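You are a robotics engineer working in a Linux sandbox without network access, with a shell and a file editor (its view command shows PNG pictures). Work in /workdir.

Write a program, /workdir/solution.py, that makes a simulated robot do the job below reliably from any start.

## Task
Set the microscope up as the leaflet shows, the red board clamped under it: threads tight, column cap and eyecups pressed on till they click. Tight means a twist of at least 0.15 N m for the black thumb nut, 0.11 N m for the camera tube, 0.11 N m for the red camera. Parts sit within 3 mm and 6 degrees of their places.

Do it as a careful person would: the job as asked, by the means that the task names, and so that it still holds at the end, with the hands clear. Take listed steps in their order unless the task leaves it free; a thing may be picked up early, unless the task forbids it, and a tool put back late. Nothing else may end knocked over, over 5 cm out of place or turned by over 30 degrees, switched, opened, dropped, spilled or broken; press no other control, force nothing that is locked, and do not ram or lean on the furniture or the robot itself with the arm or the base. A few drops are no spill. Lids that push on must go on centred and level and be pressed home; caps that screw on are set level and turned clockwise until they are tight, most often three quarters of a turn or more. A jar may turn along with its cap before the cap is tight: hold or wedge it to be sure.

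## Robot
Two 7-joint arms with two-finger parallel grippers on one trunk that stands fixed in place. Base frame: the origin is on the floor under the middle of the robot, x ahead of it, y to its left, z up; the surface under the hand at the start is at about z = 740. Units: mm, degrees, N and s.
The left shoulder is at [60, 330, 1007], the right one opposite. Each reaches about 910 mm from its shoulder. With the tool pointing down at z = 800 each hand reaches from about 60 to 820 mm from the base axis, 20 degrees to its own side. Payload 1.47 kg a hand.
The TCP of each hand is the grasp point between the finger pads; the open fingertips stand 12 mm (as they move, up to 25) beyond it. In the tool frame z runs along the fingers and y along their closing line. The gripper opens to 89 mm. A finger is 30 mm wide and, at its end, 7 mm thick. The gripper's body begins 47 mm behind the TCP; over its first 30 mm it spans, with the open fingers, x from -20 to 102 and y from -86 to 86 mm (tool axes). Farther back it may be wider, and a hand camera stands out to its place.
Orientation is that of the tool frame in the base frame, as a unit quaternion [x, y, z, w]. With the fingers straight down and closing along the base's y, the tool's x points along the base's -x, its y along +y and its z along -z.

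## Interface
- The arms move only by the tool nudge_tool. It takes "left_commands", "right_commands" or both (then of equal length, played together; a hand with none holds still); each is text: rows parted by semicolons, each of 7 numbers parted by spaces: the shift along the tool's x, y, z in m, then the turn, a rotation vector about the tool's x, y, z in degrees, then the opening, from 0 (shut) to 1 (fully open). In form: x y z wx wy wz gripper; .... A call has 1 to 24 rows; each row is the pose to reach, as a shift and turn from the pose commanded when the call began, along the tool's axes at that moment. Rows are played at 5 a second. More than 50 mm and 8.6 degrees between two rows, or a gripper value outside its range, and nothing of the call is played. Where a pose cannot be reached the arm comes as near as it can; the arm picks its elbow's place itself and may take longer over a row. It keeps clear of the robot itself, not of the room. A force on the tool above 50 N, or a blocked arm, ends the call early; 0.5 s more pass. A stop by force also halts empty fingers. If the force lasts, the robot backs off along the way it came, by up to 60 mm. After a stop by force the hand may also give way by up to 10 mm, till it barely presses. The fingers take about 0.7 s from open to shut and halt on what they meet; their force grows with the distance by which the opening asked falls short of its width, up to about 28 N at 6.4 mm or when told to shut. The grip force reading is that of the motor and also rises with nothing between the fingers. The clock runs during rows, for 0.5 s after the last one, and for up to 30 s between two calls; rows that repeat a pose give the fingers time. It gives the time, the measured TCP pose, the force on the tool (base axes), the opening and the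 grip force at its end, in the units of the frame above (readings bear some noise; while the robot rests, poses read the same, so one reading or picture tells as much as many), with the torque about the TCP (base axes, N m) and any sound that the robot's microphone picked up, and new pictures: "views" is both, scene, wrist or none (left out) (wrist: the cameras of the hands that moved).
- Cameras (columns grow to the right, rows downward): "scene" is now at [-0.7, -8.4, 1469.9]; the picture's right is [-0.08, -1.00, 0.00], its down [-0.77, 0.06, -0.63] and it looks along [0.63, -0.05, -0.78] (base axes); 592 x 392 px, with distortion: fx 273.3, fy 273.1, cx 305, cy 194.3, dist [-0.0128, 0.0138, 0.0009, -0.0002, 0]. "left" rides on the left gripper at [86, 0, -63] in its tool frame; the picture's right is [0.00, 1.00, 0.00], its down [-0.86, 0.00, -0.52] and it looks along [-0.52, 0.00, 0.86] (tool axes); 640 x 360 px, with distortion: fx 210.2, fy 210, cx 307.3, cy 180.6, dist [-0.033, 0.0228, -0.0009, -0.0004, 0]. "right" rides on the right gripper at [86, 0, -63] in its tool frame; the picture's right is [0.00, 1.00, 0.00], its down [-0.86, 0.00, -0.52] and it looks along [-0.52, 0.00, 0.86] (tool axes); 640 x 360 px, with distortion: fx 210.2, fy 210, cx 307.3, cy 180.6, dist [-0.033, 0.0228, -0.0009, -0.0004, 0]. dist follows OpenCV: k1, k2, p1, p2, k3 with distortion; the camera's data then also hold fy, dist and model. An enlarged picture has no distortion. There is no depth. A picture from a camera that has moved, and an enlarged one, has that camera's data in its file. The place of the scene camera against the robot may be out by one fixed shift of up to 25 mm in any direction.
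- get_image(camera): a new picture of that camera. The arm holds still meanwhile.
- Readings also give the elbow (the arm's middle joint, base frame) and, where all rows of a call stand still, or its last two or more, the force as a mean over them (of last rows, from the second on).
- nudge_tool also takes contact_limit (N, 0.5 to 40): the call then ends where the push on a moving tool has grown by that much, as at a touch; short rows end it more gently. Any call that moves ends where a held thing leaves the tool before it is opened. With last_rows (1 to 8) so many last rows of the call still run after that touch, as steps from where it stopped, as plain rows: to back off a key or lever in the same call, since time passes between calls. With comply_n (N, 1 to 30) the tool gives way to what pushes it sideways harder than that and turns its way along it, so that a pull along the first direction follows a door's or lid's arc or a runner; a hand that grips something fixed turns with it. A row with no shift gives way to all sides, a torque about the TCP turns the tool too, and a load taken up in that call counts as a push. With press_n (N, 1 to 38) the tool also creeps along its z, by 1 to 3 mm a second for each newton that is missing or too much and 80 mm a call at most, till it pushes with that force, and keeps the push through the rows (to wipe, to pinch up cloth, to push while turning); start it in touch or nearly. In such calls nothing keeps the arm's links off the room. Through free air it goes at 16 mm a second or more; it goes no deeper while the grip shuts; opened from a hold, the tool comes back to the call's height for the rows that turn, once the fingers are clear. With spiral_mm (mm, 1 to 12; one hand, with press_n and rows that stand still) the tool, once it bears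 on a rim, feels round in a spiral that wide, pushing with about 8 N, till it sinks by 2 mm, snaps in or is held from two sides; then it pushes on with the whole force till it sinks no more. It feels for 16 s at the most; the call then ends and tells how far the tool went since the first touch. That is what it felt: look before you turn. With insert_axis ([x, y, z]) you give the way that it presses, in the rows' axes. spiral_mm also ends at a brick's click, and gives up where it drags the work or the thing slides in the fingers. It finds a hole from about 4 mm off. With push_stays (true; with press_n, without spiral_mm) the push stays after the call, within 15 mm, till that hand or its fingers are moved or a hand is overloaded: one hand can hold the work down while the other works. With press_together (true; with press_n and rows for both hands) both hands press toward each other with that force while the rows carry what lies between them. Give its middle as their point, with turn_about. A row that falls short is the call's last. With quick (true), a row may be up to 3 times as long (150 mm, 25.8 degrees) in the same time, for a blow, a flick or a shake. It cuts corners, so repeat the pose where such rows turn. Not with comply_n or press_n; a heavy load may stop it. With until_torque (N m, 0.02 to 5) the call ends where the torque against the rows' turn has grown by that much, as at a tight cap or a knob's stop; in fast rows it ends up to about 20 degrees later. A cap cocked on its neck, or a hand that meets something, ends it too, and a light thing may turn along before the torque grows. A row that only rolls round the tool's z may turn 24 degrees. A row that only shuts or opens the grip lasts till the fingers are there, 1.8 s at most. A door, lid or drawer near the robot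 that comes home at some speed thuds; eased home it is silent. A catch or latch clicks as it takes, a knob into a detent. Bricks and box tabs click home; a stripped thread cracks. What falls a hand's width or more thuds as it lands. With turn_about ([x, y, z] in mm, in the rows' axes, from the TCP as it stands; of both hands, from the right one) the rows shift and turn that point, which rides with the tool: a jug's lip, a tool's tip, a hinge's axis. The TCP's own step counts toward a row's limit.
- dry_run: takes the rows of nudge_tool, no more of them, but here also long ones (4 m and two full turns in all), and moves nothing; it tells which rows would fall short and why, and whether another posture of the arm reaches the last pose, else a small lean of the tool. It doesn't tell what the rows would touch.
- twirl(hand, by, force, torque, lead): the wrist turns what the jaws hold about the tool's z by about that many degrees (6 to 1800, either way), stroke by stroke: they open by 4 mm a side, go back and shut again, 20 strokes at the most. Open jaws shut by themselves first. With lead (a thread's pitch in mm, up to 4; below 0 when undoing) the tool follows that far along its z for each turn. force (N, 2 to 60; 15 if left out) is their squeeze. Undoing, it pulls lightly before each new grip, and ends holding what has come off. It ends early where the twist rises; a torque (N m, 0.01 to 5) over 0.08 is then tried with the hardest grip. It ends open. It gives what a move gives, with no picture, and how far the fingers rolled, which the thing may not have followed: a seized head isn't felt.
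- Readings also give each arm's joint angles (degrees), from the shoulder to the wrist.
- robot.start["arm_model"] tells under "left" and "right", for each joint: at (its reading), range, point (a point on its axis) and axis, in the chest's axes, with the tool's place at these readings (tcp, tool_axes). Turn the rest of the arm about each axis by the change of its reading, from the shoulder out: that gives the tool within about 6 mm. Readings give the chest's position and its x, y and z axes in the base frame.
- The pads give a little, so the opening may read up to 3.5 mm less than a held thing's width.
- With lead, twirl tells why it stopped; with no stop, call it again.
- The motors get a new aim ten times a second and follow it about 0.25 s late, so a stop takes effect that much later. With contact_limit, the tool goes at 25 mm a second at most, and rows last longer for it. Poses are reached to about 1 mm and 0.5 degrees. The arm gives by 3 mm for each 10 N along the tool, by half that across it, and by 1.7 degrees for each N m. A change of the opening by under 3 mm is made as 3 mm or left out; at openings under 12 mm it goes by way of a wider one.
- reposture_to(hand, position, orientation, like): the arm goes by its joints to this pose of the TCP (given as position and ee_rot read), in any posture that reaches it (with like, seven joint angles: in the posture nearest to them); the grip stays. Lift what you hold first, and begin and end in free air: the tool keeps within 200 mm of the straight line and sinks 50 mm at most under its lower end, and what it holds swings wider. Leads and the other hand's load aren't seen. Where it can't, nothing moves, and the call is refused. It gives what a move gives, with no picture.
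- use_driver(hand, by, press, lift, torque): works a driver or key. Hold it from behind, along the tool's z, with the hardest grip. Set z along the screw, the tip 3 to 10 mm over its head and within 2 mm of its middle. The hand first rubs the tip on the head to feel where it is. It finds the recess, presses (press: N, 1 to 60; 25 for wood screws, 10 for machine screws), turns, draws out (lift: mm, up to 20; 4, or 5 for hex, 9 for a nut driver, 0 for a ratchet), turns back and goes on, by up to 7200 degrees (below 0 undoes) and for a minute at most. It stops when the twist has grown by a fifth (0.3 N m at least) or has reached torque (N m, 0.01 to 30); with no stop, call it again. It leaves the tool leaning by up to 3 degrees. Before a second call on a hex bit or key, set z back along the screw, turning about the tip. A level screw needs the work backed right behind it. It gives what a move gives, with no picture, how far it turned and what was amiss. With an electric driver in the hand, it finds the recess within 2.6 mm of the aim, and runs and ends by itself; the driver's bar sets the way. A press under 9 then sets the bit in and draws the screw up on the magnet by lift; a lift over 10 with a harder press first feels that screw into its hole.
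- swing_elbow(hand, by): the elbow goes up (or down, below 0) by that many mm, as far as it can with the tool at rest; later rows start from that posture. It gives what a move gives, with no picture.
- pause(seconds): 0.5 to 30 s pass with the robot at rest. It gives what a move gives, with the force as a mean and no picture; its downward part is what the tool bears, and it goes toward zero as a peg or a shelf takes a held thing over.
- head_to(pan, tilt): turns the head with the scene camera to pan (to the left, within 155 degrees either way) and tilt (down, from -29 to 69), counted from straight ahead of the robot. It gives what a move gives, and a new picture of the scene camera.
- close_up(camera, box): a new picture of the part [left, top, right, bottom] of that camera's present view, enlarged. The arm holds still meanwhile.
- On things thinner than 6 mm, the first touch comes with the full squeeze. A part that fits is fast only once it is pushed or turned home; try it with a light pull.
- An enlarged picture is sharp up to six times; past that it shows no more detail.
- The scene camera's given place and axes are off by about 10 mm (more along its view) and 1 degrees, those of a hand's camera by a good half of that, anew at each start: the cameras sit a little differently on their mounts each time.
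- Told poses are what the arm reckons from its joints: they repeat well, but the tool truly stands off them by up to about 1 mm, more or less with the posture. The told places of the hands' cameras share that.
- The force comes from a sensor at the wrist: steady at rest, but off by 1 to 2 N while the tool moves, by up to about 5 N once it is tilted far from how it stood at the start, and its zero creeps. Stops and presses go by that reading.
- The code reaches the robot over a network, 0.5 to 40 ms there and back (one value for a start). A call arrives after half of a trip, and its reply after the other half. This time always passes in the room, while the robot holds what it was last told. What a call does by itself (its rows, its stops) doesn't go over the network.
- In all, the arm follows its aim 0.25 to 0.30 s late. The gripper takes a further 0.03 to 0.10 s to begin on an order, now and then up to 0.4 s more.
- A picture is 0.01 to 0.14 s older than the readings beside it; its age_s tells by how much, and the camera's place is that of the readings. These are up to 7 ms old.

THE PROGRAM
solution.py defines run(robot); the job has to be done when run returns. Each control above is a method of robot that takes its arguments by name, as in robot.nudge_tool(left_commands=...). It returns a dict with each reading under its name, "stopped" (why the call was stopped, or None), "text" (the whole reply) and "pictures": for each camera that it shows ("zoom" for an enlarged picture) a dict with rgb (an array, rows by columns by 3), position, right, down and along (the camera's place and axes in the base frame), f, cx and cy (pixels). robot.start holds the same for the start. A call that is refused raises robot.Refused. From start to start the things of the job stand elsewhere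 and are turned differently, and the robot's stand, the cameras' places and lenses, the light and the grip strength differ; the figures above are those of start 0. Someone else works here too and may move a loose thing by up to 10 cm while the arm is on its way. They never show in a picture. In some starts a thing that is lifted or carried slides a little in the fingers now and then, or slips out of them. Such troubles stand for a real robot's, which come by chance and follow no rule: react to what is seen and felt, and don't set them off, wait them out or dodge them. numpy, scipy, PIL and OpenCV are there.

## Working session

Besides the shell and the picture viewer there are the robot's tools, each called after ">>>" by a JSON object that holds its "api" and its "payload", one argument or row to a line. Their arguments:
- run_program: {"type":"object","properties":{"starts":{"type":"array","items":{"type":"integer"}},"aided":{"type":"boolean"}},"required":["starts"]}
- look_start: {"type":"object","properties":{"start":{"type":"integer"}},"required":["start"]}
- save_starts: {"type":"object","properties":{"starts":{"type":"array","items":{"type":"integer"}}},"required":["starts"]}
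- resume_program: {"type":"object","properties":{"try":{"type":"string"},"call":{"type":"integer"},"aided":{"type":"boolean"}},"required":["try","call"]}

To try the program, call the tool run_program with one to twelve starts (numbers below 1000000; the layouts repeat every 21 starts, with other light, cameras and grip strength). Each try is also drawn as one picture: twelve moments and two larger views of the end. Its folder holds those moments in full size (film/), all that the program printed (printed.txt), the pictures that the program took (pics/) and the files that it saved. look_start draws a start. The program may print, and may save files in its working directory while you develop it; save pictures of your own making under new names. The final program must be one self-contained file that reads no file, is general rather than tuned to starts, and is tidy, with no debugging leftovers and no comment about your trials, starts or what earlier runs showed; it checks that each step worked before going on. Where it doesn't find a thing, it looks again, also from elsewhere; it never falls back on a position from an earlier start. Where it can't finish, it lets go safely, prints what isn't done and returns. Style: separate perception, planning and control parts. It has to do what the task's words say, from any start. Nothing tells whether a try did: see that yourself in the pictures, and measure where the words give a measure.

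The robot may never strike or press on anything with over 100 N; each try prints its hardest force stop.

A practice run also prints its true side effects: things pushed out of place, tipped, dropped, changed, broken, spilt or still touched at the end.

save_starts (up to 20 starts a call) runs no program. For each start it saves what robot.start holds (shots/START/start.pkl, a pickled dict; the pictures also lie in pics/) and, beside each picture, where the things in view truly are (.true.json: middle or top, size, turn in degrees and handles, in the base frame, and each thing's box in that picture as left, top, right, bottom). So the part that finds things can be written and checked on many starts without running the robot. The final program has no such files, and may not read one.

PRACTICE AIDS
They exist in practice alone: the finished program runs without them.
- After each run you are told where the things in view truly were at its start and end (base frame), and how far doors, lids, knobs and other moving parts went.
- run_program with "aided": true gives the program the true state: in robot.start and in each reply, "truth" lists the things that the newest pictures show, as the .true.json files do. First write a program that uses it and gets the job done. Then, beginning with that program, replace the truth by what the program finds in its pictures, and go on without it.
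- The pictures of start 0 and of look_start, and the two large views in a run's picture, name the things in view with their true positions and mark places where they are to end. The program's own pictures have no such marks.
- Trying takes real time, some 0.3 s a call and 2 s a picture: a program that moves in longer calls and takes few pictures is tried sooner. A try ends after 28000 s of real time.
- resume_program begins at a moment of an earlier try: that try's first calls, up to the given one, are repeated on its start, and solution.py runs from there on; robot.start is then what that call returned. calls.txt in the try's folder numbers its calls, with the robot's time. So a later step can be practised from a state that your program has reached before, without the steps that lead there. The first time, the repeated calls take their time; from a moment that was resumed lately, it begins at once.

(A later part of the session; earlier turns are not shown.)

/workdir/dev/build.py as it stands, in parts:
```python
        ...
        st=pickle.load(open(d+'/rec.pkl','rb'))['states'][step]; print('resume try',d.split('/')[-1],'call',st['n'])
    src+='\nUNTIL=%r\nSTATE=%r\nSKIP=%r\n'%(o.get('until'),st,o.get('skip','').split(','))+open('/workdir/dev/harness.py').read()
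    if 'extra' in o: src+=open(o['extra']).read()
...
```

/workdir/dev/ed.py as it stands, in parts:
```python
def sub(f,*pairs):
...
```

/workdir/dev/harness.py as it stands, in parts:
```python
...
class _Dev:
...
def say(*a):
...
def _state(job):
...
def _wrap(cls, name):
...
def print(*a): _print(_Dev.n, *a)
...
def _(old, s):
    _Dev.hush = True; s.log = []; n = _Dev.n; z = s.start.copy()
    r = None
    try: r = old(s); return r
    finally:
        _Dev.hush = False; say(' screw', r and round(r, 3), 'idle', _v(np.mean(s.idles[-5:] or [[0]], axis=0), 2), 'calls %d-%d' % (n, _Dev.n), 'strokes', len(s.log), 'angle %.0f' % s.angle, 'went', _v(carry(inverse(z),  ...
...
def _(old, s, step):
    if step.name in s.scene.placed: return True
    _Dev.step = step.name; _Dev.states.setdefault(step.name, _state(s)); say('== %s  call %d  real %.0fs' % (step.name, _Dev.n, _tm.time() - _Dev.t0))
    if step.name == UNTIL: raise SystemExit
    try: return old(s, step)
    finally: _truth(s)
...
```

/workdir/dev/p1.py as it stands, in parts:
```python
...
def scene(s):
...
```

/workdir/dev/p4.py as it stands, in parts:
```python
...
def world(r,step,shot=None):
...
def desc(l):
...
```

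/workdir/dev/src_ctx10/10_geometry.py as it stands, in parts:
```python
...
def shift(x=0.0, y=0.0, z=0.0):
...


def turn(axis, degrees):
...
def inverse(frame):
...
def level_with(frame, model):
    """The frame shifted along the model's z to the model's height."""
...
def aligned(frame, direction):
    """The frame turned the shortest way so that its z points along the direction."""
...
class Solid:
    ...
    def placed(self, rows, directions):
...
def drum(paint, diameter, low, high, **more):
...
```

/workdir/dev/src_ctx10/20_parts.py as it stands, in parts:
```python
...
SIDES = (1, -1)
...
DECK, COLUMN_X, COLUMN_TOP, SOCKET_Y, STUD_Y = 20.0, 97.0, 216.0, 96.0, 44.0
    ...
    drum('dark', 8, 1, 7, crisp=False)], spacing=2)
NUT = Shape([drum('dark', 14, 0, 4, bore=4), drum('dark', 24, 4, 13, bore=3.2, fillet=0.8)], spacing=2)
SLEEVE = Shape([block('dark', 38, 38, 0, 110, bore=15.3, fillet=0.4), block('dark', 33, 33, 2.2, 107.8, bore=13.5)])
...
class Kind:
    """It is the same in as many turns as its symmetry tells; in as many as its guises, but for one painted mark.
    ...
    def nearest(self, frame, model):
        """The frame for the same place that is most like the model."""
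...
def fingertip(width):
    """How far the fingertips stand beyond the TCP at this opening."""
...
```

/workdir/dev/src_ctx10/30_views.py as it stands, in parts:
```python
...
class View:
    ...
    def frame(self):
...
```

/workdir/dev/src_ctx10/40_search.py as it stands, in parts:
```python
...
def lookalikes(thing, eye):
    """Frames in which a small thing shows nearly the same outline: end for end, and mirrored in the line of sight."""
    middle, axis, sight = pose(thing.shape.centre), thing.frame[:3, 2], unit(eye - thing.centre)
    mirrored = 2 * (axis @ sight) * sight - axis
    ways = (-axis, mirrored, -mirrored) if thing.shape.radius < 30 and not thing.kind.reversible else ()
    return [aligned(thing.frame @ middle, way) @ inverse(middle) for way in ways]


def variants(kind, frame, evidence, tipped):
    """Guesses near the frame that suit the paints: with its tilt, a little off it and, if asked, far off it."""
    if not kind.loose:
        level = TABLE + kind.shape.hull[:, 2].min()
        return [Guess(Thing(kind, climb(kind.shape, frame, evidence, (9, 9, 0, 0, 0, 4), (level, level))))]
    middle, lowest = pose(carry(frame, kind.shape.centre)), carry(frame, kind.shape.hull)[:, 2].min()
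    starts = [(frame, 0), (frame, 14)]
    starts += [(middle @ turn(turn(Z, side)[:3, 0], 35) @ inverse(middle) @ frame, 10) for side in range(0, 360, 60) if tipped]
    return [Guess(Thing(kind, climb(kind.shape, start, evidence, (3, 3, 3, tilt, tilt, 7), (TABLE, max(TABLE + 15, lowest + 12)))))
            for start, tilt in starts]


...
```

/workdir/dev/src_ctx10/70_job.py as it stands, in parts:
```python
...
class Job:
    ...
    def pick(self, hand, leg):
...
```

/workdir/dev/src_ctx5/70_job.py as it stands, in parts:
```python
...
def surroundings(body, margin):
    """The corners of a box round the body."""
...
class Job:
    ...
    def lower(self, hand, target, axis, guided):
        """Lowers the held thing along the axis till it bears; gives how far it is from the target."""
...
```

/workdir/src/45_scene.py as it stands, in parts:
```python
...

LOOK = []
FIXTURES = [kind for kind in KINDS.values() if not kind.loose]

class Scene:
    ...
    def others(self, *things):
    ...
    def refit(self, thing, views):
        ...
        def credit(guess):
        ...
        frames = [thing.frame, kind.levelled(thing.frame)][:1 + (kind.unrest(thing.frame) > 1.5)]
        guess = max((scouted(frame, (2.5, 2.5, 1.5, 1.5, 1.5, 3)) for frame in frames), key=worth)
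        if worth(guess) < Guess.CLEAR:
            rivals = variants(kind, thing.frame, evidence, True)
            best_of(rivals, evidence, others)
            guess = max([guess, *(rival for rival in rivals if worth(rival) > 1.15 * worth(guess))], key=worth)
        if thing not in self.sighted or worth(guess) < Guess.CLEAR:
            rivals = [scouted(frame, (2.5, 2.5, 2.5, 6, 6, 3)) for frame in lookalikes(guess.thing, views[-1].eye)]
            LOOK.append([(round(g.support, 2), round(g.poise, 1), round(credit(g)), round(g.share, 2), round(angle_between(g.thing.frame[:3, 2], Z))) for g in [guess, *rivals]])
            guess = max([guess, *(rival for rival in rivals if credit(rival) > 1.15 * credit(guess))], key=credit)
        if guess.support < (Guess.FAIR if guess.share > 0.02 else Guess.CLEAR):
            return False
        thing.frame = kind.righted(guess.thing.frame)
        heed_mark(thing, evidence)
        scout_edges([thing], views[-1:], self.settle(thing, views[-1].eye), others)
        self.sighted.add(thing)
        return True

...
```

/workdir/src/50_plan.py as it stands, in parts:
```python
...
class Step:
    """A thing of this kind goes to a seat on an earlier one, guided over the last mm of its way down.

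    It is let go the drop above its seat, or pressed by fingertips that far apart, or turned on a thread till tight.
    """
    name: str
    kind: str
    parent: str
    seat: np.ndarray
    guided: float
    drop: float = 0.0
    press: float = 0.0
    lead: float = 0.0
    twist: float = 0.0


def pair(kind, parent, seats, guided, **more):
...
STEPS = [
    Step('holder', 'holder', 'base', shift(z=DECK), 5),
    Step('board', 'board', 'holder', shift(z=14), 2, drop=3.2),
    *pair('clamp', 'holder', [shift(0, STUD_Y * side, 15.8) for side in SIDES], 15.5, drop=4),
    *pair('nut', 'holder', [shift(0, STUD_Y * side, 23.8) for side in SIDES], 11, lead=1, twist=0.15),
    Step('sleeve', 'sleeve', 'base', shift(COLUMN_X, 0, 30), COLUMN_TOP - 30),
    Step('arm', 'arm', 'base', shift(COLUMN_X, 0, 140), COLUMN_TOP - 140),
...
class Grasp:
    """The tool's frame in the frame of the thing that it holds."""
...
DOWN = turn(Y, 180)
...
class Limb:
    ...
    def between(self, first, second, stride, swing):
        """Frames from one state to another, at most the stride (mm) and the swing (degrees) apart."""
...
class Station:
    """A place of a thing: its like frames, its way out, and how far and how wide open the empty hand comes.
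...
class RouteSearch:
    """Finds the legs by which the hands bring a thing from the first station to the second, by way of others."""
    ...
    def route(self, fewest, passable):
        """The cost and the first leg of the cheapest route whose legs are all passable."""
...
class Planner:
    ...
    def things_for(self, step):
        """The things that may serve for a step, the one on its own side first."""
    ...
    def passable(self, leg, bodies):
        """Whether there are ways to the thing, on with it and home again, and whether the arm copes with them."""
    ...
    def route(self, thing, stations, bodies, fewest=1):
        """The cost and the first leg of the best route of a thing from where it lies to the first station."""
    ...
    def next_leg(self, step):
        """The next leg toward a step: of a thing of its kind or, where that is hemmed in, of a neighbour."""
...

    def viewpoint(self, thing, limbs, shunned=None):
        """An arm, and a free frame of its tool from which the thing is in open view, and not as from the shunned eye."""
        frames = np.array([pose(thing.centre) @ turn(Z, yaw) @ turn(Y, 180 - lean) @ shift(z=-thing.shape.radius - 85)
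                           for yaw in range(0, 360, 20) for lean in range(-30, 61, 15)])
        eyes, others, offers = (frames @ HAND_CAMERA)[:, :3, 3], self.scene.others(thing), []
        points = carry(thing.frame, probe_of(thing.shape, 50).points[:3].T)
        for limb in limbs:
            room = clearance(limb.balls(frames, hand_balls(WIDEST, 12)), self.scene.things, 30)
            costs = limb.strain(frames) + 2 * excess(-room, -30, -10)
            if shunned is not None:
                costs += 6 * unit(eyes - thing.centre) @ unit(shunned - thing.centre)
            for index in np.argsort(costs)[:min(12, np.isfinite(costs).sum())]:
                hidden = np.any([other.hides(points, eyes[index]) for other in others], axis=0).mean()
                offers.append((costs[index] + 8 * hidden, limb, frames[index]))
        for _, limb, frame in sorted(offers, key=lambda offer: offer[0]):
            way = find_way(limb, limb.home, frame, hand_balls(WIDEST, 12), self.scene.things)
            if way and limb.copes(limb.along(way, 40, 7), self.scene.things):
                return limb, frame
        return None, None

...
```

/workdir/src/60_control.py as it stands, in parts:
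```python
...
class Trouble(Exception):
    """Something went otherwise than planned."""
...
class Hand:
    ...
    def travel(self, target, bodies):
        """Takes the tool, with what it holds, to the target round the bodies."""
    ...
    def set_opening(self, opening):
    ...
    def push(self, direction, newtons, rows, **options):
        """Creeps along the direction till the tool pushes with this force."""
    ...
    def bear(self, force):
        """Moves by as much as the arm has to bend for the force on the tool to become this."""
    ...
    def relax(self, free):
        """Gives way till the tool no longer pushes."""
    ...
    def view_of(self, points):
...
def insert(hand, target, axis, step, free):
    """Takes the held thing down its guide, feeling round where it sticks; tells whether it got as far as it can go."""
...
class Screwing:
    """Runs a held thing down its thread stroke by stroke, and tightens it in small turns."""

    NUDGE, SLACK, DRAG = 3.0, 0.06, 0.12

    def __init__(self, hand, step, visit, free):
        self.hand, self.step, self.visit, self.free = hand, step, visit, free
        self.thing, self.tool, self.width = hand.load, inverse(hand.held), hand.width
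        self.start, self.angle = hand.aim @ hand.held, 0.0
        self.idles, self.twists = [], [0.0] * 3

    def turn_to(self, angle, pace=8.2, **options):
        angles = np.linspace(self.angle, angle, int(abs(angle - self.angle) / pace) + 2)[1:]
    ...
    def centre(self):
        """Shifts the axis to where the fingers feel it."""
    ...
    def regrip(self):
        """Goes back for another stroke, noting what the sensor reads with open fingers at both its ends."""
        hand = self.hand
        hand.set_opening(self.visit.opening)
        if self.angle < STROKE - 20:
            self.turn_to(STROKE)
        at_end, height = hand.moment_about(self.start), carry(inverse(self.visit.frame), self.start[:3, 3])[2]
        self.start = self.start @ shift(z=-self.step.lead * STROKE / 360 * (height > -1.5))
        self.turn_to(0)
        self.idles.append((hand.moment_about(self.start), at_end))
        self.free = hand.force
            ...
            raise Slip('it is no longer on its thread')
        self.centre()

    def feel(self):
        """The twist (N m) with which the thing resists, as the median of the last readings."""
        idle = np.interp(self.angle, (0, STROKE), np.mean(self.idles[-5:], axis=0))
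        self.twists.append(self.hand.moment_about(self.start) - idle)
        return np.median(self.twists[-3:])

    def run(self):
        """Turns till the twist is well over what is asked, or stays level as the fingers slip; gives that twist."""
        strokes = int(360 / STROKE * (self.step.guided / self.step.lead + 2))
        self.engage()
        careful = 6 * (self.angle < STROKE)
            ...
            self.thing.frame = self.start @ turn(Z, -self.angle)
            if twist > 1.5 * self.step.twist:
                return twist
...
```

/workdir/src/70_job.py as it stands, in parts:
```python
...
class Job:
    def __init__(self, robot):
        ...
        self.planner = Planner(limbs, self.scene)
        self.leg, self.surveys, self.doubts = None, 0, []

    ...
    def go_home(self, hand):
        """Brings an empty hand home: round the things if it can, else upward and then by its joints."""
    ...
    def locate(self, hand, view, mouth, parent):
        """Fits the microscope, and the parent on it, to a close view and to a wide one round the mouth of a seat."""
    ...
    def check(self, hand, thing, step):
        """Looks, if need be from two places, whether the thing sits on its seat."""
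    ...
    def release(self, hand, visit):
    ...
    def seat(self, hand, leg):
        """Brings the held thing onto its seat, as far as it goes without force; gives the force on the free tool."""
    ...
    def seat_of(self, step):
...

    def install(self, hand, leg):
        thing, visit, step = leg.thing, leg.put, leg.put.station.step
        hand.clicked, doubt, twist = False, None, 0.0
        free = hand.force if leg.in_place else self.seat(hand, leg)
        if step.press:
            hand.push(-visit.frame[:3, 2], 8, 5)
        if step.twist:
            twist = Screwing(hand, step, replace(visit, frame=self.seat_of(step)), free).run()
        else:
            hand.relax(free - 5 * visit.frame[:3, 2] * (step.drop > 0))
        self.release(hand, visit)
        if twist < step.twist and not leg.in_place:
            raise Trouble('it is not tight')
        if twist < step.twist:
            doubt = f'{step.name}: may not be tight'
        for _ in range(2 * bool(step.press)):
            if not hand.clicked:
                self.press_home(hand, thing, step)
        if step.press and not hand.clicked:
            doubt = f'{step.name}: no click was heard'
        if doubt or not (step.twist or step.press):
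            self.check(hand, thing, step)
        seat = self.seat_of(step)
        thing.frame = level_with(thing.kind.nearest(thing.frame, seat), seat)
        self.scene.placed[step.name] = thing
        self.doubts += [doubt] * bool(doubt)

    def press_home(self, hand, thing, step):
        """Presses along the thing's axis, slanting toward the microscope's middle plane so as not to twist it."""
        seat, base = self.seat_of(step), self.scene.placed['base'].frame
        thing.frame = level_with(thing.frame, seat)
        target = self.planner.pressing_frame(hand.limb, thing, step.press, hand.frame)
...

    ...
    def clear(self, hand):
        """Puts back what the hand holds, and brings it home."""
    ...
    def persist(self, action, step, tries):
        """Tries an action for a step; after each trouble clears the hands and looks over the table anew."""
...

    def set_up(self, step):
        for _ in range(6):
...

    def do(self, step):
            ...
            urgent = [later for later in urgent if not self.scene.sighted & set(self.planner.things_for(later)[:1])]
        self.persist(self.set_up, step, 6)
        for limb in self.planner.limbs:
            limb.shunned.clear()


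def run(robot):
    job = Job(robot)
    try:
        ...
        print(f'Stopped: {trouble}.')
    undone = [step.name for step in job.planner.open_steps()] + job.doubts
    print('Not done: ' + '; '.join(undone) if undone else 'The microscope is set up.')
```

```bash
cd /workdir/dev; cat > /tmp/e3.py <<'EOF'
from ed import *
sub('20_parts.py', "drum('dark', 14, 0, 4, bore=4)", "drum('dark', 14.8, 0, 4, bore=4)")
between('40_search.py', "    ways = (-axis, mirrored, -mirrored) if", "\n\n\ndef variants", """    ways = (-axis, mirrored, -mirrored) if thing.shape.radius < 30 and not thing.kind.reversible else ()
    return [aligned(thing.frame @ middle, way) @ inverse(middle) for way in ways
            if thing.kind.symmetry == Kind.ROUND or way[2] > axis[2] - 0.5]""")
sub('45_scene.py', "LOOK = []\n", "", "credit(rival) > 1.15 * credit(guess)", "credit(rival) > 1.1 * credit(guess)")
between('45_scene.py', "            LOOK.append", "            guess = max([guess, *(rival for rival in rivals if credit", "")
sub('50_plan.py', """    def viewpoint(self,""", '''    def squaring_leg(self, step):
        """A leg in place that shuts the fingers on the long sides of a step's clamp, beside its guides."""
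        clamp, holder = self.scene.placed[step.name], self.scene.placed[step.parent]
        station = Station([holder.frame @ step.seat], 30 * Z, standoff=100, gaps=(3.5,))
        grasps = [Grasp(shift(0, -11 * np.sign(step.seat[1, 3]), 3.7) @ turn(Z, spin) @ DOWN @ shift(z=-fingertip(16)),
                        16, 0, True) for spin in (90, -90)]
        bodies = self.scene.others(clamp, holder, self.scene.placed['board'])
        search = RouteSearch(clamp, [station] * 2, list(product(self.limbs, grasps)), bodies)
        return search.route(1, lambda leg: self.passable(leg, bodies))[1]

    def viewpoint(self,''')
sub('70_job.py', """    def set_up(self, step):""", '''    def square_up(self, step):
        """Sets a loose clamp straight by shutting the fingers on its sides: tightening the other nut turns it."""
        if leg := self.planner.squaring_leg(step):
            hand, clamp = self.hands[leg.limb.name], leg.thing
            hand.opening = leg.pick.opening
            hand.travel(leg.pick.hover, self.scene.things)
            self.locate(hand, hand.view_of(surroundings(clamp, 25)), clamp.frame, step.parent)
            clamp.frame = self.seat_of(step)
            if lower(hand, clamp.frame @ leg.grasp.tool, Z, 5, 0.1) > 2.5:
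                raise Trouble('the fingers met something')
            hand.set_opening(0)
            self.release(hand, leg.pick)
            self.go_home(hand)

    def set_up(self, step):''',
"""        self.persist(self.set_up, step, 6)
""", """        if step.name == 'right nut':
            with suppress(Trouble):
                self.persist(self.square_up, next(other for other in STEPS if other.name == 'right clamp'), 3)
        self.persist(self.set_up, step, 6)
""")
EOF
PYTHONPATH=. python3 /tmp/e3.py; cat > x_clamp.py <<'EOF'

def _clamps(tag):
    T = _Dev.job.hands['left'].robot.get_image(camera='scene'); t = _Dev.replies[-2][2].get('time', 0); T = T['truth']; T = T['things'] if isinstance(T, dict) else T
    say('   T', tag, 't%.0f' % t, '; '.join('%s %g,%g,%g y%g t%g' % (t['name'].split()[-1], *t['centre'], t.get('yaw', 0), t.get('tilt', 0)) for t in T if t['name'].split()[-1] in ('clamp', 'holder', 'nut') and t['centre'][2] > 770))
@_wrap(Screwing, 'feel')
def _(old, s):
    r = old(s)
    if len(s.log) > 22: _clamps('angle %.0f twist %.2f' % (s.angle, s.twists[-1]))
    return r
@_wrap(Job, 'seat')
def _(old, s, *a):
    _clamps('before seat'); return old(s, *a)
@_wrap(Job, 'square_up')
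def _(old, s, *a):
    _clamps('before squaring'); old(s, *a); _clamps('squared')
EOF
cat > /tmp/t1.py <<'EOF'
import sys; sys.path.insert(0,'/workdir/dev')
from p4 import *
for r in ('020_start3','020_start9','020_start0','020_start10'):
    sc,P,step=world(r,'right nut'); t=time.time(); l=P.squaring_leg(STEPS[3]); print(r,l and desc(l),time.time()-t)
    # in-place nut
    n=P.things_for(step)[0]; n.frame=sc.placed['holder'].frame@step.seat@shift(z=4); t=time.time(); l=P.next_leg(step); print('   ',l and (desc(l),l.in_place),time.time()-t)
EOF
export OMP_NUM_THREADS=1; python3 /tmp/t1.py; python3 build.py dev until=sleeve "from=020_start3:left nut" extra=x_clamp.py
```

```text
020_start3 right w16 g0/0.0 (601,-134,775 l1 r110 o23)>(601,-134,775 l1 r110 o23) 0.681372880935669
    ('right w24 g0/0.1 (601,-134,787 l1 r19 o31)>(601,-134,787 l1 r19 o31)', True) 1.524308681488037
020_start9 left w16 g0/0.0 (600,16,776 l0 r117 o23)>(600,16,776 l0 r117 o23) 0.36627840995788574
    ('left w24 g0/0.1 (600,16,788 l0 r133 o31)>(600,16,788 l0 r133 o31)', True) 1.9892699718475342
020_start0 right w16 g0/0.0 (603,-133,775 l1 r289 o23)>(603,-133,775 l1 r289 o23) 0.6156411170959473
    ('right w24 g0/0.3 (603,-134,787 l1 r48 o31)>(603,-134,787 l1 r48 o31)', True) 1.2587366104125977
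020_start10 right w16 g0/0.0 (601,-83,774 l0 r114 o23)>(601,-83,774 l0 r114 o23) 0.2544550895690918
    ('right w24 g0/0.3 (601,-83,786 l0 r24 o31)>(601,-83,786 l0 r24 o31)', True) 1.2812256813049316
resume try 020_start3 call 126
```

>>> {"api": "resume_program", "payload": {
  "try": "020_start3",
  "call": 126,
  "aided": true
}}

```text
start 3: the program ran to its end; ended at 752 s after 330 calls; force stops 0; side effects: none; picture: runs/023_start3/film.png
truly, at the start (base frame, mm): blue board holder middle [664.0, -289.0, 757.0], turned 93.0 degrees; red logic board middle [543.0, -279.0, 755.0], turned -91.0 degrees; toe clamp middle [542.0, -359.0, 757.0], turned -91.0 degrees; toe clamp middle [541.0, -426.0, 757.0], turned -91.0 degrees; height sleeve middle [829.0, -50.0, 795.0], turned -96.0 degrees; focus arm middle [767.0, 360.0, 776.0], turned -154.0 degrees; zoom body middle [807.0, 111.0, 794.0], turned -121.0 degrees; binocular head middle [582.0, 142.0, 791.0], turned -90.0 degrees; eyepiece middle [527.0, 351.0, 764.0], turned 125.0 degrees; eyepiece middle [466.0, 31.0, 764.0], turned 20.0 degrees; spot lamp middle [625.0, -517.0, 787.0], turned 112.0 degrees; spot lamp middle [689.0, -449.0, 787.0], turned 176.0 degrees; black thumb nut middle [748.0, -421.0, 746.0], turned -15.0 degrees; black thumb nut middle [776.0, -151.0, 746.0], turned 100.0 degrees; column cap middle [489.0, -458.0, 754.0], turned -56.0 degrees; rubber eyecup middle [767.0, -275.0, 747.0], turned 138.0 degrees
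truly, at the end (base frame, mm): blue board holder middle [602.0, -89.0, 777.0], turned 90.0 degrees; red logic board middle [603.0, -89.0, 776.0], turned -90.0 degrees; toe clamp middle [602.0, -46.0, 780.0], turned 88.0 degrees; toe clamp middle [603.0, -132.0, 780.0], turned -96.0 degrees; height sleeve middle [829.0, -50.0, 795.0], turned -96.0 degrees; focus arm middle [767.0, 360.0, 776.0], turned -154.0 degrees; zoom body middle [807.0, 111.0, 794.0], turned -121.0 degrees; binocular head middle [582.0, 142.0, 791.0], turned -90.0 degrees; eyepiece middle [527.0, 351.0, 764.0], turned 125.0 degrees; eyepiece middle [466.0, 31.0, 764.0], turned 20.0 degrees; spot lamp middle [625.0, -517.0, 787.0], turned 112.0 degrees; spot lamp middle [689.0, -449.0, 787.0], turned 176.0 degrees; black thumb nut middle [602.0, -133.0, 791.0], turned 132.0 degrees; black thumb nut middle [602.0, -45.0, 791.0], turned 116.0 degrees; column cap middle [489.0, -458.0, 754.0], turned -56.0 degrees; rubber eyecup middle [767.0, -275.0, 747.0], turned 138.0 degrees
456 calls 456 placed 6 real 821s
```

```bash
cd /workdir/dev; sed -n '/before squaring/,/squared/p' ../runs/023_start3/log.txt | cut -c1-200;  grep -E "^   T|screw|==|TROUBLE|Error|check" ../runs/023_start3/log.txt | sed 's/holder/h/;s/clamp/c/g' | cut -c1-170
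```

```text
   T before squaring t0 holder 602,-90,777 y90 t0; clamp 602,-47,780 y88 t1; clamp 603,-133,780 y-96 t0; nut 602,-46,791 y116 t0
  #276 t483 nudge r13 p(598.0 -123.6 903.1) F(0.8 0.0 0.1) T(0.01 0.09 0.00) w22.8 g0  
 stand True base (602.0 -89.4 740.0 0.0 0.0 -0.1) q(0.57) shot 7
 placed holder (-0.1 -0.1 -0.2 -0.4 1.1 -0.3) q(0.59) shot 8
  #279 t486 nudge r8 p(601.1 -122.3 813.3) F(0.9 0.1 0.3) T(-0.02 0.13 0.01) w22.8 g0  
  #280 t488 nudge r8 p(601.3 -122.5 804.1) F(0.6 0.0 0.1) T(0.01 0.09 0.01) w22.8 g0 {'contact_limit': 5} 
 lower left -0.4
  #281 t489 nudge r1 p(601.4 -122.2 804.3) F(0.4 -0.2 0.5) T(0.00 0.10 0.01) w16.1 g28  
  #282 t490 nudge r1 p(601.4 -122.2 804.3) F(0.6 0.0 0.3) T(0.01 0.09 0.01) w23.2 g0  
  #283 t492 nudge r7 p(601.4 -123.1 904.6) F(0.6 0.1 0.3) T(0.00 0.09 0.00) w23.2 g0  
  #284 t495 nudge r13 p(300.1 -479.5 1059.9) F(0.2 -0.1 0.3) T(0.01 0.04 0.00) w23.2 g0  
  #285 t496 repos r1 p(300.5 -479.5 1060.0) F(0.5 0.2 0.2) T(-0.03 0.06 0.00) w23.2 g0  
   T squared t496 holder 602,-90,777 y90 t0; clamp 602,-47,780 y88 t1; clamp 602,-133,780 y-94 t0; nut 602,-46,791 y116 t0
== left nut  call 126  real 0s
   T before seat t248 h 602,-90,777 y90 t0; c 601,-47,780 y89 t0; c 601,-134,780 y-90 t0; nut 775,-150,786 y100 t0
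   T angle 90 twist 0.03 t452 h 602,-90,778 y90 t0; c 602,-47,780 y88 t0; c 601,-134,781 y-89 t0; nut 602,-46,791 y164 t0
   T angle 13 twist -0.06 t458 h 602,-90,778 y90 t0; c 601,-46,780 y89 t1; c 602,-133,780 y-88 t0; nut 602,-46,791 y152 t0
   T angle 16 twist 0.08 t459 h 602,-90,778 y90 t0; c 602,-47,780 y88 t1; c 602,-134,780 y-89 t0; nut 602,-46,791 y149 t0
   T angle 19 twist 0.09 t459 h 602,-90,778 y90 t0; c 602,-47,780 y88 t1; c 602,-134,780 y-89 t0; nut 602,-46,791 y146 t0
   T angle 22 twist 0.08 t460 h 602,-90,778 y90 t0; c 602,-47,780 y88 t1; c 602,-134,781 y-89 t0; nut 602,-46,791 y143 t0
   T angle 25 twist 0.08 t461 h 602,-90,778 y90 t0; c 602,-47,780 y88 t1; c 602,-134,781 y-90 t0; nut 602,-46,791 y140 t0
   T angle 28 twist 0.10 t462 h 602,-90,778 y90 t0; c 602,-47,780 y88 t1; c 602,-134,780 y-90 t0; nut 602,-46,791 y137 t0
   T angle 31 twist 0.12 t463 h 602,-90,778 y90 t0; c 602,-47,780 y88 t1; c 602,-134,780 y-91 t0; nut 602,-46,791 y135 t0
   T angle 34 twist 0.14 t463 h 602,-90,778 y90 t0; c 602,-47,780 y88 t1; c 602,-133,780 y-91 t0; nut 602,-46,791 y133 t0
   T angle 37 twist 0.16 t464 h 602,-90,778 y90 t0; c 602,-47,780 y88 t1; c 602,-133,781 y-92 t0; nut 602,-46,791 y130 t0
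   T angle 40 twist 0.15 t465 h 602,-90,778 y90 t0; c 602,-47,780 y88 t1; c 602,-133,781 y-93 t0; nut 602,-46,791 y128 t0
   T angle 43 twist 0.17 t466 h 602,-90,778 y90 t0; c 602,-47,780 y88 t1; c 603,-133,780 y-93 t0; nut 602,-46,791 y125 t0
   T angle 46 twist 0.17 t466 h 602,-90,778 y90 t0; c 602,-47,780 y88 t1; c 603,-133,780 y-94 t0; nut 602,-46,791 y123 t0
   T angle 49 twist 0.21 t467 h 602,-90,778 y90 t0; c 602,-47,780 y88 t1; c 603,-133,781 y-96 t0; nut 602,-46,791 y121 t0
   T angle 52 twist 0.23 t468 h 602,-90,778 y90 t0; c 602,-47,780 y88 t1; c 603,-133,781 y-96 t0; nut 602,-46,791 y118 t0
   T angle 55 twist 0.25 t469 h 602,-90,778 y90 t0; c 602,-47,780 y88 t1; c 603,-133,781 y-96 t0; nut 602,-46,791 y116 t0
 screw 0.233 idle (0.02 0.01) calls 140-269 strokes 24 angle 55 went (1.7 0.7 -7.2) twists 0 0 0 1 1 0 0 0 1 3 1 1 0 1 -2 0 -2 1 2 -0 -1 -3 1 -2 -2 3 -6 8 9 8 8 10 12 14 
== right nut  call 274  real 328s
   T before squaring t0 h 602,-90,777 y90 t0; c 602,-47,780 y88 t1; c 603,-133,780 y-96 t0; nut 602,-46,791 y116 t0
   T squared t496 h 602,-90,777 y90 t0; c 602,-47,780 y88 t1; c 602,-133,780 y-94 t0; nut 602,-46,791 y116 t0
   T before seat t518 h 602,-90,777 y90 t0; c 602,-133,780 y-94 t0; nut 748,-420,787 y-15 t0; nut 602,-46,791 y116 t0
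   T angle 79 twist -0.06 t718 h 602,-90,778 y90 t0; c 601,-47,780 y88 t1; c 603,-133,780 y-95 t1; nut 602,-134,791 y179 t0; nut 602,-46,791 y117 t0
   T angle 82 twist 0.10 t720 h 602,-90,778 y90 t1; c 602,-46,781 y88 t0; c 604,-133,782 y-95 t1; nut 602,-133,792 y177 t1; nut 602,-45,791 y117 t1
   T angle 85 twist 0.10 t720 h 603,-89,779 y91 t1; c 602,-46,781 y88 t0; c 604,-133,782 y-95 t2; nut 603,-133,793 y174 t1; nut 602,-45,791 y117 t1
   T angle 88 twist 0.11 t721 h 603,-89,779 y90 t1; c 602,-46,781 y88 t0; c 604,-132,782 y-95 t2; nut 603,-133,793 y171 t1; nut 602,-45,791 y117 t1
   T angle 90 twist 0.09 t722 h 603,-89,779 y90 t1; c 602,-46,781 y88 t0; c 604,-132,782 y-95 t2; nut 603,-133,793 y169 t1; nut 603,-45,791 y117 t1
   T angle 3 twist 0.12 t728 h 602,-89,777 y90 t0; c 602,-46,780 y87 t1; c 603,-133,780 y-96 t1; nut 602,-133,791 y166 t0; nut 602,-45,791 y116 t0
   T angle 6 twist 0.13 t729 h 602,-89,777 y90 t0; c 602,-46,780 y87 t1; c 603,-133,780 y-96 t1; nut 602,-133,791 y163 t0; nut 602,-45,791 y116 t0
   T angle 9 twist 0.12 t730 h 602,-89,777 y90 t0; c 602,-46,780 y87 t1; c 603,-133,780 y-96 t1; nut 602,-133,791 y160 t0; nut 602,-45,791 y116 t0
   T angle 12 twist 0.22 t731 h 602,-89,777 y90 t0; c 602,-46,780 y87 t1; c 603,-133,780 y-96 t1; nut 602,-133,791 y157 t0; nut 602,-46,791 y116 t0
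   T angle 15 twist 0.17 t731 h 602,-89,777 y90 t0; c 602,-46,780 y87 t1; c 603,-133,780 y-96 t1; nut 602,-133,791 y154 t0; nut 602,-46,791 y116 t0
   T angle 18 twist 0.19 t732 h 602,-90,777 y90 t0; c 602,-46,780 y87 t1; c 603,-133,780 y-96 t1; nut 602,-133,791 y151 t0; nut 602,-46,791 y116 t0
   T angle 21 twist 0.17 t733 h 602,-90,777 y90 t0; c 602,-46,780 y87 t1; c 603,-133,780 y-96 t1; nut 602,-133,791 y149 t0; nut 602,-46,791 y116 t0
   T angle 24 twist 0.18 t734 h 602,-89,777 y90 t0; c 602,-46,780 y87 t1; c 603,-133,780 y-96 t1; nut 602,-133,791 y146 t0; nut 602,-45,791 y116 t0
   T angle 27 twist 0.19 t735 h 602,-89,777 y90 t0; c 602,-46,780 y87 t1; c 603,-133,780 y-96 t1; nut 602,-133,791 y144 t0; nut 602,-45,791 y116 t0
   T angle 30 twist 0.24 t736 h 602,-89,777 y90 t0; c 602,-46,780 y87 t1; c 603,-133,780 y-96 t1; nut 602,-133,791 y143 t0; nut 602,-45,791 y116 t0
   T angle 33 twist 0.19 t736 h 602,-89,777 y90 t0; c 602,-46,780 y87 t1; c 603,-133,780 y-96 t1; nut 602,-133,791 y141 t0; nut 602,-45,791 y116 t0
   T angle 36 twist 0.20 t737 h 602,-89,777 y90 t0; c 602,-46,780 y88 t1; c 603,-133,780 y-96 t1; nut 602,-133,791 y140 t0; nut 602,-45,791 y116 t0
   T angle 39 twist 0.19 t738 h 602,-89,778 y90 t0; c 602,-46,780 y88 t1; c 603,-133,780 y-96 t1; nut 602,-133,791 y139 t0; nut 602,-45,791 y116 t0
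   T angle 42 twist 0.18 t739 h 602,-89,778 y90 t0; c 602,-46,780 y88 t1; c 603,-132,780 y-96 t1; nut 602,-133,791 y138 t0; nut 602,-45,791 y116 t0
   T angle 45 twist 0.17 t740 h 602,-89,777 y90 t0; c 602,-46,780 y87 t1; c 603,-133,780 y-96 t1; nut 602,-133,791 y136 t0; nut 602,-45,791 y116 t0
   T angle 48 twist 0.19 t740 h 602,-89,777 y90 t0; c 602,-46,780 y87 t1; c 603,-133,780 y-96 t1; nut 602,-133,791 y136 t0; nut 602,-45,791 y116 t0
   T angle 51 twist 0.14 t741 h 602,-89,778 y90 t0; c 602,-46,780 y88 t1; c 603,-133,780 y-96 t1; nut 602,-133,791 y135 t0; nut 602,-45,791 y116 t0
   T angle 54 twist 0.15 t742 h 602,-89,777 y90 t0; c 602,-46,780 y88 t1; c 603,-132,780 y-96 t1; nut 602,-133,791 y135 t0; nut 602,-45,791 y116 t0
   T angle 57 twist 0.12 t743 h 602,-89,777 y90 t0; c 602,-46,780 y88 t1; c 603,-132,780 y-96 t1; nut 602,-133,791 y135 t0; nut 602,-45,791 y116 t0
   T angle 60 twist 0.19 t743 h 602,-89,777 y90 t0; c 602,-46,780 y88 t1; c 603,-132,780 y-96 t1; nut 602,-133,791 y135 t0; nut 602,-45,791 y116 t0
   T angle 63 twist 0.23 t744 h 602,-89,777 y90 t0; c 602,-46,780 y88 t1; c 603,-132,780 y-96 t1; nut 602,-133,791 y134 t0; nut 602,-45,791 y116 t0
   T angle 66 twist 0.23 t745 h 602,-89,777 y90 t0; c 602,-46,780 y88 t1; c 603,-132,780 y-96 t1; nut 602,-133,791 y132 t0; nut 602,-45,791 y116 t0
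 screw 0.225 idle (0.01 0.01) calls 301-451 strokes 24 angle 66 went (-0.3 -0.6 -7.0) twists 0 3 -2 2 2 -1 2 -1 -2 -1 -2 -0 2 -2 0 -2 -1 -3 -2 -2 4 -0 -1 -6 10 10 11 9 12
== sleeve  call 456  real 821s
```

```bash
cd /workdir/dev; cat > /tmp/e4.py <<'EOF'
from ed import *
between('50_plan.py', "    def squaring_leg(self", "    def viewpoint(self,", "")
between('70_job.py', "    def square_up(self", "    def set_up(self, step):", "")
between('70_job.py', "        if step.name == 'right nut':", "        self.persist(self.set_up, step, 6)", "")
sub('50_plan.py', """till tight.
    \"\"\"""", """till tight.
    With a mate it is left snug till that one is tight, as the two share a load.
    \"\"\"""",
"    twist: float = 0.0\n", "    twist: float = 0.0\n    mate: str = None\n",
"""    *pair('nut', 'holder', [shift(0, STUD_Y * side, 23.8) for side in SIDES], 11, lead=1, twist=0.15),
""", """    Step('left nut', 'nut', 'holder', shift(0, STUD_Y, 23.8), 11, lead=1, twist=0.15, mate='right nut'),
    Step('right nut', 'nut', 'holder', shift(0, -STUD_Y, 23.8), 11, lead=1, twist=0.15),
""")
sub('70_job.py', """        for limb in self.planner.limbs:
            limb.shunned.clear()
""", """        for limb in self.planner.limbs:
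            limb.shunned.clear()
        for snug in (other for other in STEPS if other.mate == step.name):
            del self.scene.placed[snug.name]
            self.do(snug)
""",
"self.leg, self.surveys, self.doubts = None, 0, []", "self.leg, self.surveys, self.doubts = None, 0, {}",
"+ job.doubts\n", "+ [f'{name} ({doubt})' for name, doubt in job.doubts.items()]\n")
between('70_job.py', "    def install(self, hand, leg):", "    def press_home(", '''    def install(self, hand, leg):
        """Seats the held thing and makes it fast; where that is in doubt, tries once more before it goes on."""
        thing, visit, step = leg.thing, leg.put, leg.put.station.step
        hand.clicked, doubt = False, None
        free = hand.force if leg.in_place else self.seat(hand, leg)
        if step.press:
            hand.push(-visit.frame[:3, 2], 8, 5)
        if step.twist:
            screwing = Screwing(hand, step, replace(visit, frame=self.seat_of(step)), free)
            if not (screwing.tighten() if step.mate in (None, *self.scene.placed) else screwing.snug()):
                doubt = 'it is not felt to be tight'
        else:
            hand.relax(free - 5 * visit.frame[:3, 2] * (step.drop > 0))
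        self.release(hand, visit)
        for _ in range(2 * bool(step.press)):
            if not hand.clicked:
                self.press_home(hand, thing, step)
        if step.press and not hand.clicked:
            doubt = 'no click was heard'
        again = self.doubts.pop(step.name, None)
        if doubt:
            self.doubts[step.name] = doubt
        if doubt and step.twist and not again:
            raise Trouble(doubt)
        if doubt or not (step.twist or step.press):
            self.check(hand, thing, step)
        seat = self.seat_of(step)
        thing.frame = level_with(thing.kind.nearest(thing.frame, seat), seat)
        self.scene.placed[step.name] = thing

''')
sub('60_control.py', '''    def run(self):
        """Turns till the twist is well over what is asked, or stays level as the fingers slip; gives that twist."""''',
'''    def run(self, enough):
        """Turns till the twist is more than enough, or stays level as the fingers slip; gives that twist."""''',
"            if twist > 1.5 * self.step.twist:", "            if twist > enough:",
"NUDGE, SLACK, DRAG = 3.0, 0.06, 0.12", "NUDGE, SLACK, DRAG = 3.0, 0.06, 0.12\n    SNUG, RISE = 0.04, 0.004",
"""                self.centre()
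        return 0.0
""", '''                self.centre()
        return 0.0

    def tighten(self):
        return self.run(1.5 * self.step.twist) > self.step.twist

    def snug(self):
        """Turns till the thing bears, and back till it only just does; tells whether it came to bear."""
        twist = self.run(0.07)
        self.turn_to(self.angle - np.clip((twist - self.SNUG) / self.RISE, 0, 25))
        return twist > self.SNUG
''')
sub('dev/harness.py', "def _(old, s):\n    _Dev.hush = True", "def _(old, s, *a):\n    _Dev.hush = True", "try: r = old(s); return r", "try: r = old(s, *a); return r",
"_Dev.states.setdefault(step.name, _state(s))", "_Dev.states.setdefault(step.name + '2' * (step.name in _Dev.states), _state(s))")
EOF
PYTHONPATH=. python3 /tmp/e4.py; sed -i '/square_up/,$d' x_clamp.py; sed -i 's/if len(s.log) > 22:/if len(s.twists) % 3 == 0 and (len(s.log) > 22 or len(s.log) < 3):/' x_clamp.py; cat >> x_clamp.py <<'EOF'
@_wrap(Job, 'release')
def _(old, s, *a):
    old(s, *a); _clamps('released')
EOF
python3 build.py dev until=sleeve "from=020_start3:left nut" extra=x_clamp.py; sed -n '/def run(self, enough/,/return 0.0/p' ../src/60_control.py
```

```text
resume try 020_start3 call 126
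    def run(self, enough):
        """Turns till the twist is more than enough, or stays level as the fingers slip; gives that twist."""
        strokes = int(360 / STROKE * (self.step.guided / self.step.lead + 2))
        self.engage()
        careful = 6 * (self.angle < STROKE)
        self.regrip()
        for _ in range(strokes + 400):
            if self.angle > STROKE - 1:
                if len(self.idles) > strokes:
                    break
                self.regrip()
            if careful:
                self.turn_to(min(self.angle + self.NUDGE, STROKE))
            elif not self.turn_to(STROKE, until_torque=0.1):
                careful = 6
            twist = self.feel()
            self.thing.frame = self.start @ turn(Z, -self.angle)
            if twist > enough:
                return twist
            if np.sum(np.greater(self.twists[-30:], self.DRAG)) >= 24:
                return np.median(self.twists[-15:])
            careful = 5 if twist > self.SLACK or self.twists[-1] > 1.5 * self.SLACK else max(careful - 1, 0)
            if not careful:
                self.centre()
        return 0.0
```

```bash
cd /workdir/dev; export OMP_NUM_THREADS=1 OPENBLAS_NUM_THREADS=1; cat mock.py | cut -c1-220 | head -70
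```

```text
"""mock.py START [seed]: control flow against a kinematic mock with stubbed perception; with a seed, random troubles"""
import sys,glob,pickle,numpy as np,os
os.chdir('/tmp')
ns={'UNTIL':None,'STATE':None,'__name__':'__main__'}
for f in sorted(glob.glob('/workdir/src/*.py')): exec(compile(open(f).read(),f,'exec'),ns)
globals().update({k:v for k,v in ns.items() if k[0]!='_'})
s=int(sys.argv[1]); rng=np.random.default_rng(int(sys.argv[2])) if len(sys.argv)>2 else None
def odd(p): return rng is not None and rng.random()<p
W=[]
def ff(sc,v,f):
    for x in v: x.camera.table_colour=np.ones(3)
    T=[Thing(KINDS[n],f) for n,f in pickle.load(open('/workdir/dev/det/%d.pkl'%s,'rb'))]; sc.outline=pickle.load(open('/workdir/dev/det/o%d.pkl'%s,'rb'))
    sc.things=list(T); sc.placed={'base':[t for t in T if t.kind.name=='base'][0]}
    for t in T:
        if t.kind.loose:
            if t.kind.name!='arm' and t.kind.unrest(t.frame)<8: t.frame=t.kind.righted(t.kind.levelled(t.frame))
            sc.settle(t,t.centre+Z); W.append((t,t.frame))
def fl(sc,k,v):
    for t,f in W:
        if t not in sc.things: t.frame=f; sc.things.append(t)
    return True
def rf(sc,t,v): sc.sighted.add(t); return not odd(.03)
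Scene.find_fixtures=ff; Scene.find_loose=fl; Scene.refit=rf; Scene.refit_held=lambda *a:not odd(.1); Scene.refit_stand=lambda *a:not odd(.03); Scene.refit_placed=lambda *a:0.1 if odd(.15) else .8
class Refused(Exception): pass
class Fake:
    Refused=Refused
    def __init__(s):
        s.p={'left':shift(344,186,1105)@DOWN,'right':shift(437,-152,1016)@DOWN}; s.w={'left':88.8,'right':88.8}; s.t=0; s.turned=0; s.start=s.reply(); s.start.update({k:v for k,v in pickle.load(open('/workdir/shots/0/sta
    def reply(s,text='',stopped=None):
        r=dict(text=text,stopped=stopped,time=s.t)
        for n,p in s.p.items(): r.update({n+'_position':p[:3,3],n+'_ee_rot':Rotation.from_matrix(p[:3,:3]).as_quat(),n+'_wrist_force':[0,0,0],n+'_ft_torque':[0,0,max(0,s.turned-500)*.003*(s.w[n]<50)],n+'_grip_width':s.w[
        return r
    def nudge_tool(s,**k):
        n='left' if 'left_commands' in k else 'right'; R=np.array([r.split() for r in k[n+'_commands'].split(';')],float); assert len(R)<=24
        F=[pose()]+[frame_of(r[:6]*(1000,1000,1000,1,1,1)) for r in R]
        for a,b in zip(F,F[1:]): d,g=gap(a,b); assert d<=50 and g<=8.6,(d,g)
        job=ns['_Dev'].job; s.t+=.5+.2*len(R); stop=None; text='heard: snap' if k.get('press_n',0)>20 else ''
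        if 'contact_limit' in k and job.hands[n].load and job.leg.put.station.step and R[-1,2]>0.004 and k['contact_limit']==5: F=F[:-4]; stop='touch'
        if 'contact_limit' in k and odd(.03): F=F[:1]; stop='touch'
        s.p[n]=s.p[n]@F[-1]; s.w[n]=R[-1,6]*WIDEST or job.leg.grasp.width
        if job.hands[n].load: s.w[n]=job.leg.grasp.width
        if len(R)==3 and not job.hands[n].load and s.w[n]<26: text='heard: snap'
        if 'until_torque' in k: s.turned+=85
        elif s.turned and not R[-1,6]: s.turned+=3
        if R[-1,6]>.9: s.turned=0
        if job.hands[n].load and odd(.01): text=stop='the held thing left the tool'
        return s.reply(text,stop)
    def reposture_to(s,**k): return s.reply()
    def close_up(s,camera,box):
        c=s.p[camera]@HAND_CAMERA; return dict(text='',pictures={'zoom':dict(rgb=np.zeros((360,640,3),np.uint8),f=600,cx=320,cy=180,position=c[:3,3],right=c[:3,0],down=c[:3,1],along=c[:3,2])})
exec(compile(open('/workdir/dev/harness.py').read(),'harness','exec'),ns)
ns['_Dev'].f=open('/tmp/mock%s.log'%''.join(sys.argv[2:]),'w'); ns['_Dev'].quiet=True; F=Fake(); ns['run'](F); print('robot time',F.t)
```

```bash
cd /workdir/dev; export OMP_NUM_THREADS=1 OPENBLAS_NUM_THREADS=1; sed -i "s/for n,p in s.p.items(): r.update({/for n,p in s.p.items(): r.update({n+'_elbow':[0,0,1200],/" mock.py; (timeout 560 python3 mock.py 0 > /tmp/mock0.txt 2>&1 &); (timeout 250 python3 p4.py 020_start4 holder 2>&1 | cut -c1-200 | tail -22); sleep 100; cat /tmp/mock0.txt; grep -E "==|screw|TROUB" /tmp/mock.log | cut -c1-120 | head -20
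```

```text
holder [ 827.92 -122.43  757.5 ] tilt 5.559371206803255e-05 near [('base', array([ 637., -141.,  849.]))]
  route holder 2 stations; holds at source 529 goal 152
  ->inf None visits 0 left at source 529 0s
  route holder 10 stations; holds at source 529 goal 152
    ok  right w6 g14/6.1 (827,-122,740 l15 r175 o20)>(465,-75,740 l14 r30 o20) way way way 12.7s
    ok  right w52 g7/1.0 (465,-75,740 l7 r154 o66)>(601,-140,759 l8 r113 o59) way way way 2.1s
  ->19.5 right w6 g14/6.1 (827,-122,740 l15 r175 o20)>(465,-75,740 l14 r30 o20) visits 169 left at source 436 16s
== holder  call 36  real 1s
== board  call 55  real 7s
== left clamp  call 77  real 10s
== right clamp  call 99  real 16s
== left nut  call 121  real 19s
 screw 0.075 idle (0.01 0.01) calls 151-179 strokes 6 angle 90 went (0.0 0.0 -3.6) twists 0 0 0 0 0 0 0 7 32 F (0 0 0) (
== right nut  call 184  real 57s
 screw 0.274 idle (0.08 0.08) calls 198-230 strokes 7 angle 3 went (0.0 -0.0 -3.6) twists 0 0 0 0 0 0 0 7 32 27 F (0 0 0
== left nut  call 234  real 63s
 screw 0.231 idle (0.78 0.78) calls 241-263 strokes 2 angle 33 went (-0.0 0.2 -3.6) twists 0 0 0 26 15 16 17 18 19 19 20
== sleeve  call 267  real 84s
== arm  call 287  real 87s
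```

```bash
cd /workdir/dev; export OMP_NUM_THREADS=1 OPENBLAS_NUM_THREADS=1; grep -E "^==" ../runs/020_start11/log.txt | tail -2;  grep -E "^==" ../runs/020_start10/log.txt | tail -1; (timeout 200 python3 p4.py 020_start10 zoom 211 2>&1 | cut -c1-200 | tail -14); cat /tmp/mock0.txt; grep -E "==|TROUB" /tmp/mock.log | cut -c1-120 | tail -12
```

```text
== left nut  call 126  real 630s
== right nut  call 264  real 949s
== zoom  call 638  real 2181s
zoom [718.64  55.38 798.51] tilt 81.80800473749083 near [('base', array([636., -40., 850.])), ('holder', array([601., -39., 777.])), ('arm', array([644., -40., 909.])), ('sleeve', array([699., -39., 8
  route zoom 2 stations; holds at source 580 goal 1764
  ->inf None visits 18 left at source 562 0s
  route zoom 149 stations; holds at source 580 goal 1764
    ok  left w65 g104/8.3 (691,100,785 l23 r134 o79)>(474,317,772 l21 r259 o79) way way way 1.9s
    BAD left w46 g42/2.0 (474,317,772 l49 r35 o60)>(489,325,740 l42 r136 o60) way way way spare 31 j2=87 @19% j6min 72 clear 30 room -6 0.5s
    ok  left w46 g49/2.3 (474,317,772 l42 r218 o60)>(489,324,740 l49 r42 o60) way way way 0.4s
    ok  left w46 g15/1.0 (489,324,740 l15 r69 o60)>(601,-39,861 l15 r37 o53) way way way 0.8s
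  ->28.2 left w65 g104/8.3 (691,100,785 l23 r134 o79)>(474,317,772 l21 r259 o79) visits 332 left at source 309 7s
== holder  call 36  real 1s
== board  call 55  real 7s
== left clamp  call 77  real 10s
== right clamp  call 99  real 16s
== left nut  call 121  real 19s
== right nut  call 184  real 57s
== left nut  call 234  real 63s
== sleeve  call 267  real 84s
== arm  call 287  real 87s
```

```bash
cd /workdir/dev; export OMP_NUM_THREADS=1 OPENBLAS_NUM_THREADS=1; (timeout 200 python3 p4.py 020_start11 "right nut" 132 2>&1 | cut -c1-250 | tail -14); cat /tmp/mock0.txt; sed -n '/== arm/,$p' /tmp/mock.log | grep -E "==|TROUB|plan" | cut -c1-150 | tail -22
```

```text
    BAD right w24 g22/1.5 (747,-199,751 l68 r196 o38)>(600,18,784 l21 r3 o31) way way way spare -3807 j6=-3902 @62% j6min -3902 clear 17 room -181 2.3s
    ok  right w13 g89/5.6 (449,27,751 l7 r32 o27)>(482,-25,751 l7 r128 o27) way way way 0.6s
    BAD right w24 g75/3.6 (482,-25,751 l15 r210 o38)>(600,18,784 l74 r84 o31) way way way spare -36 j5=211 @60% j6min 26 clear 30 room 30 1.9s
    ok  right w13 g89/5.6 (449,27,751 l7 r212 o27)>(486,-481,751 l7 r192 o27) way way way 1.7s
    BAD right w24 g75/3.6 (486,-481,751 l15 r110 o38)>(600,18,784 l74 r84 o31) way way way spare 11 j6=-84 @55% j6min -84 clear 30 room 30 2.8s
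    ok  right w13 g89/5.6 (449,27,751 l7 r212 o27)>(496,-28,751 l7 r153 o27) way way way 0.5s
    BAD right w24 g22/1.5 (496,-28,751 l68 r273 o38)>(600,18,784 l21 r3 o31) way way way spare -10 j7=-185 @62% j6min 17 clear 30 room 30 2.6s
    BAD right w24 g75/3.6 (497,-24,751 l15 r40 o38)>(600,18,784 l74 r84 o31) way way way spare -35 j5=210 @57% j6min 23 clear 30 room 30 1.8s
    ok  right w13 g89/5.6 (449,27,751 l7 r212 o27)>(490,-482,751 l7 r162 o27) way way way 2.0s
    BAD right w24 g75/3.6 (490,-482,751 l15 r81 o38)>(600,18,784 l74 r84 o31) way way way spare 10 j6=-85 @52% j6min -85 clear 30 room 30 3.1s
    BAD right w24 g75/3.6 (489,-467,751 l15 r242 o38)>(600,18,784 l74 r84 o31) way way way spare -36 j5=211 @66% j6min 26 clear 30 room 30 3.7s
    ok  right w13 g89/5.6 (449,27,751 l7 r212 o27)>(493,-481,751 l7 r127 o27) way way way 1.8s
    BAD right w24 g75/3.6 (493,-481,751 l15 r48 o38)>(600,18,784 l74 r84 o31) way way way spare 13 j6=-82 @52% j6min -82 clear 30 room 30 2.9s
  ->inf None visits 807 left at source 186 63s
== arm  call 287  real 87s
 plan 11.2s lamp right w24 g14/0.6 (769,-244,740 l15 r203 o38)>(487,269,740 l14 r174 o38)
 plan 11.4s lamp right w24 g14/0.6 (769,-244,740 l15 r203 o38)>(487,269,740 l14 r174 o38)
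```

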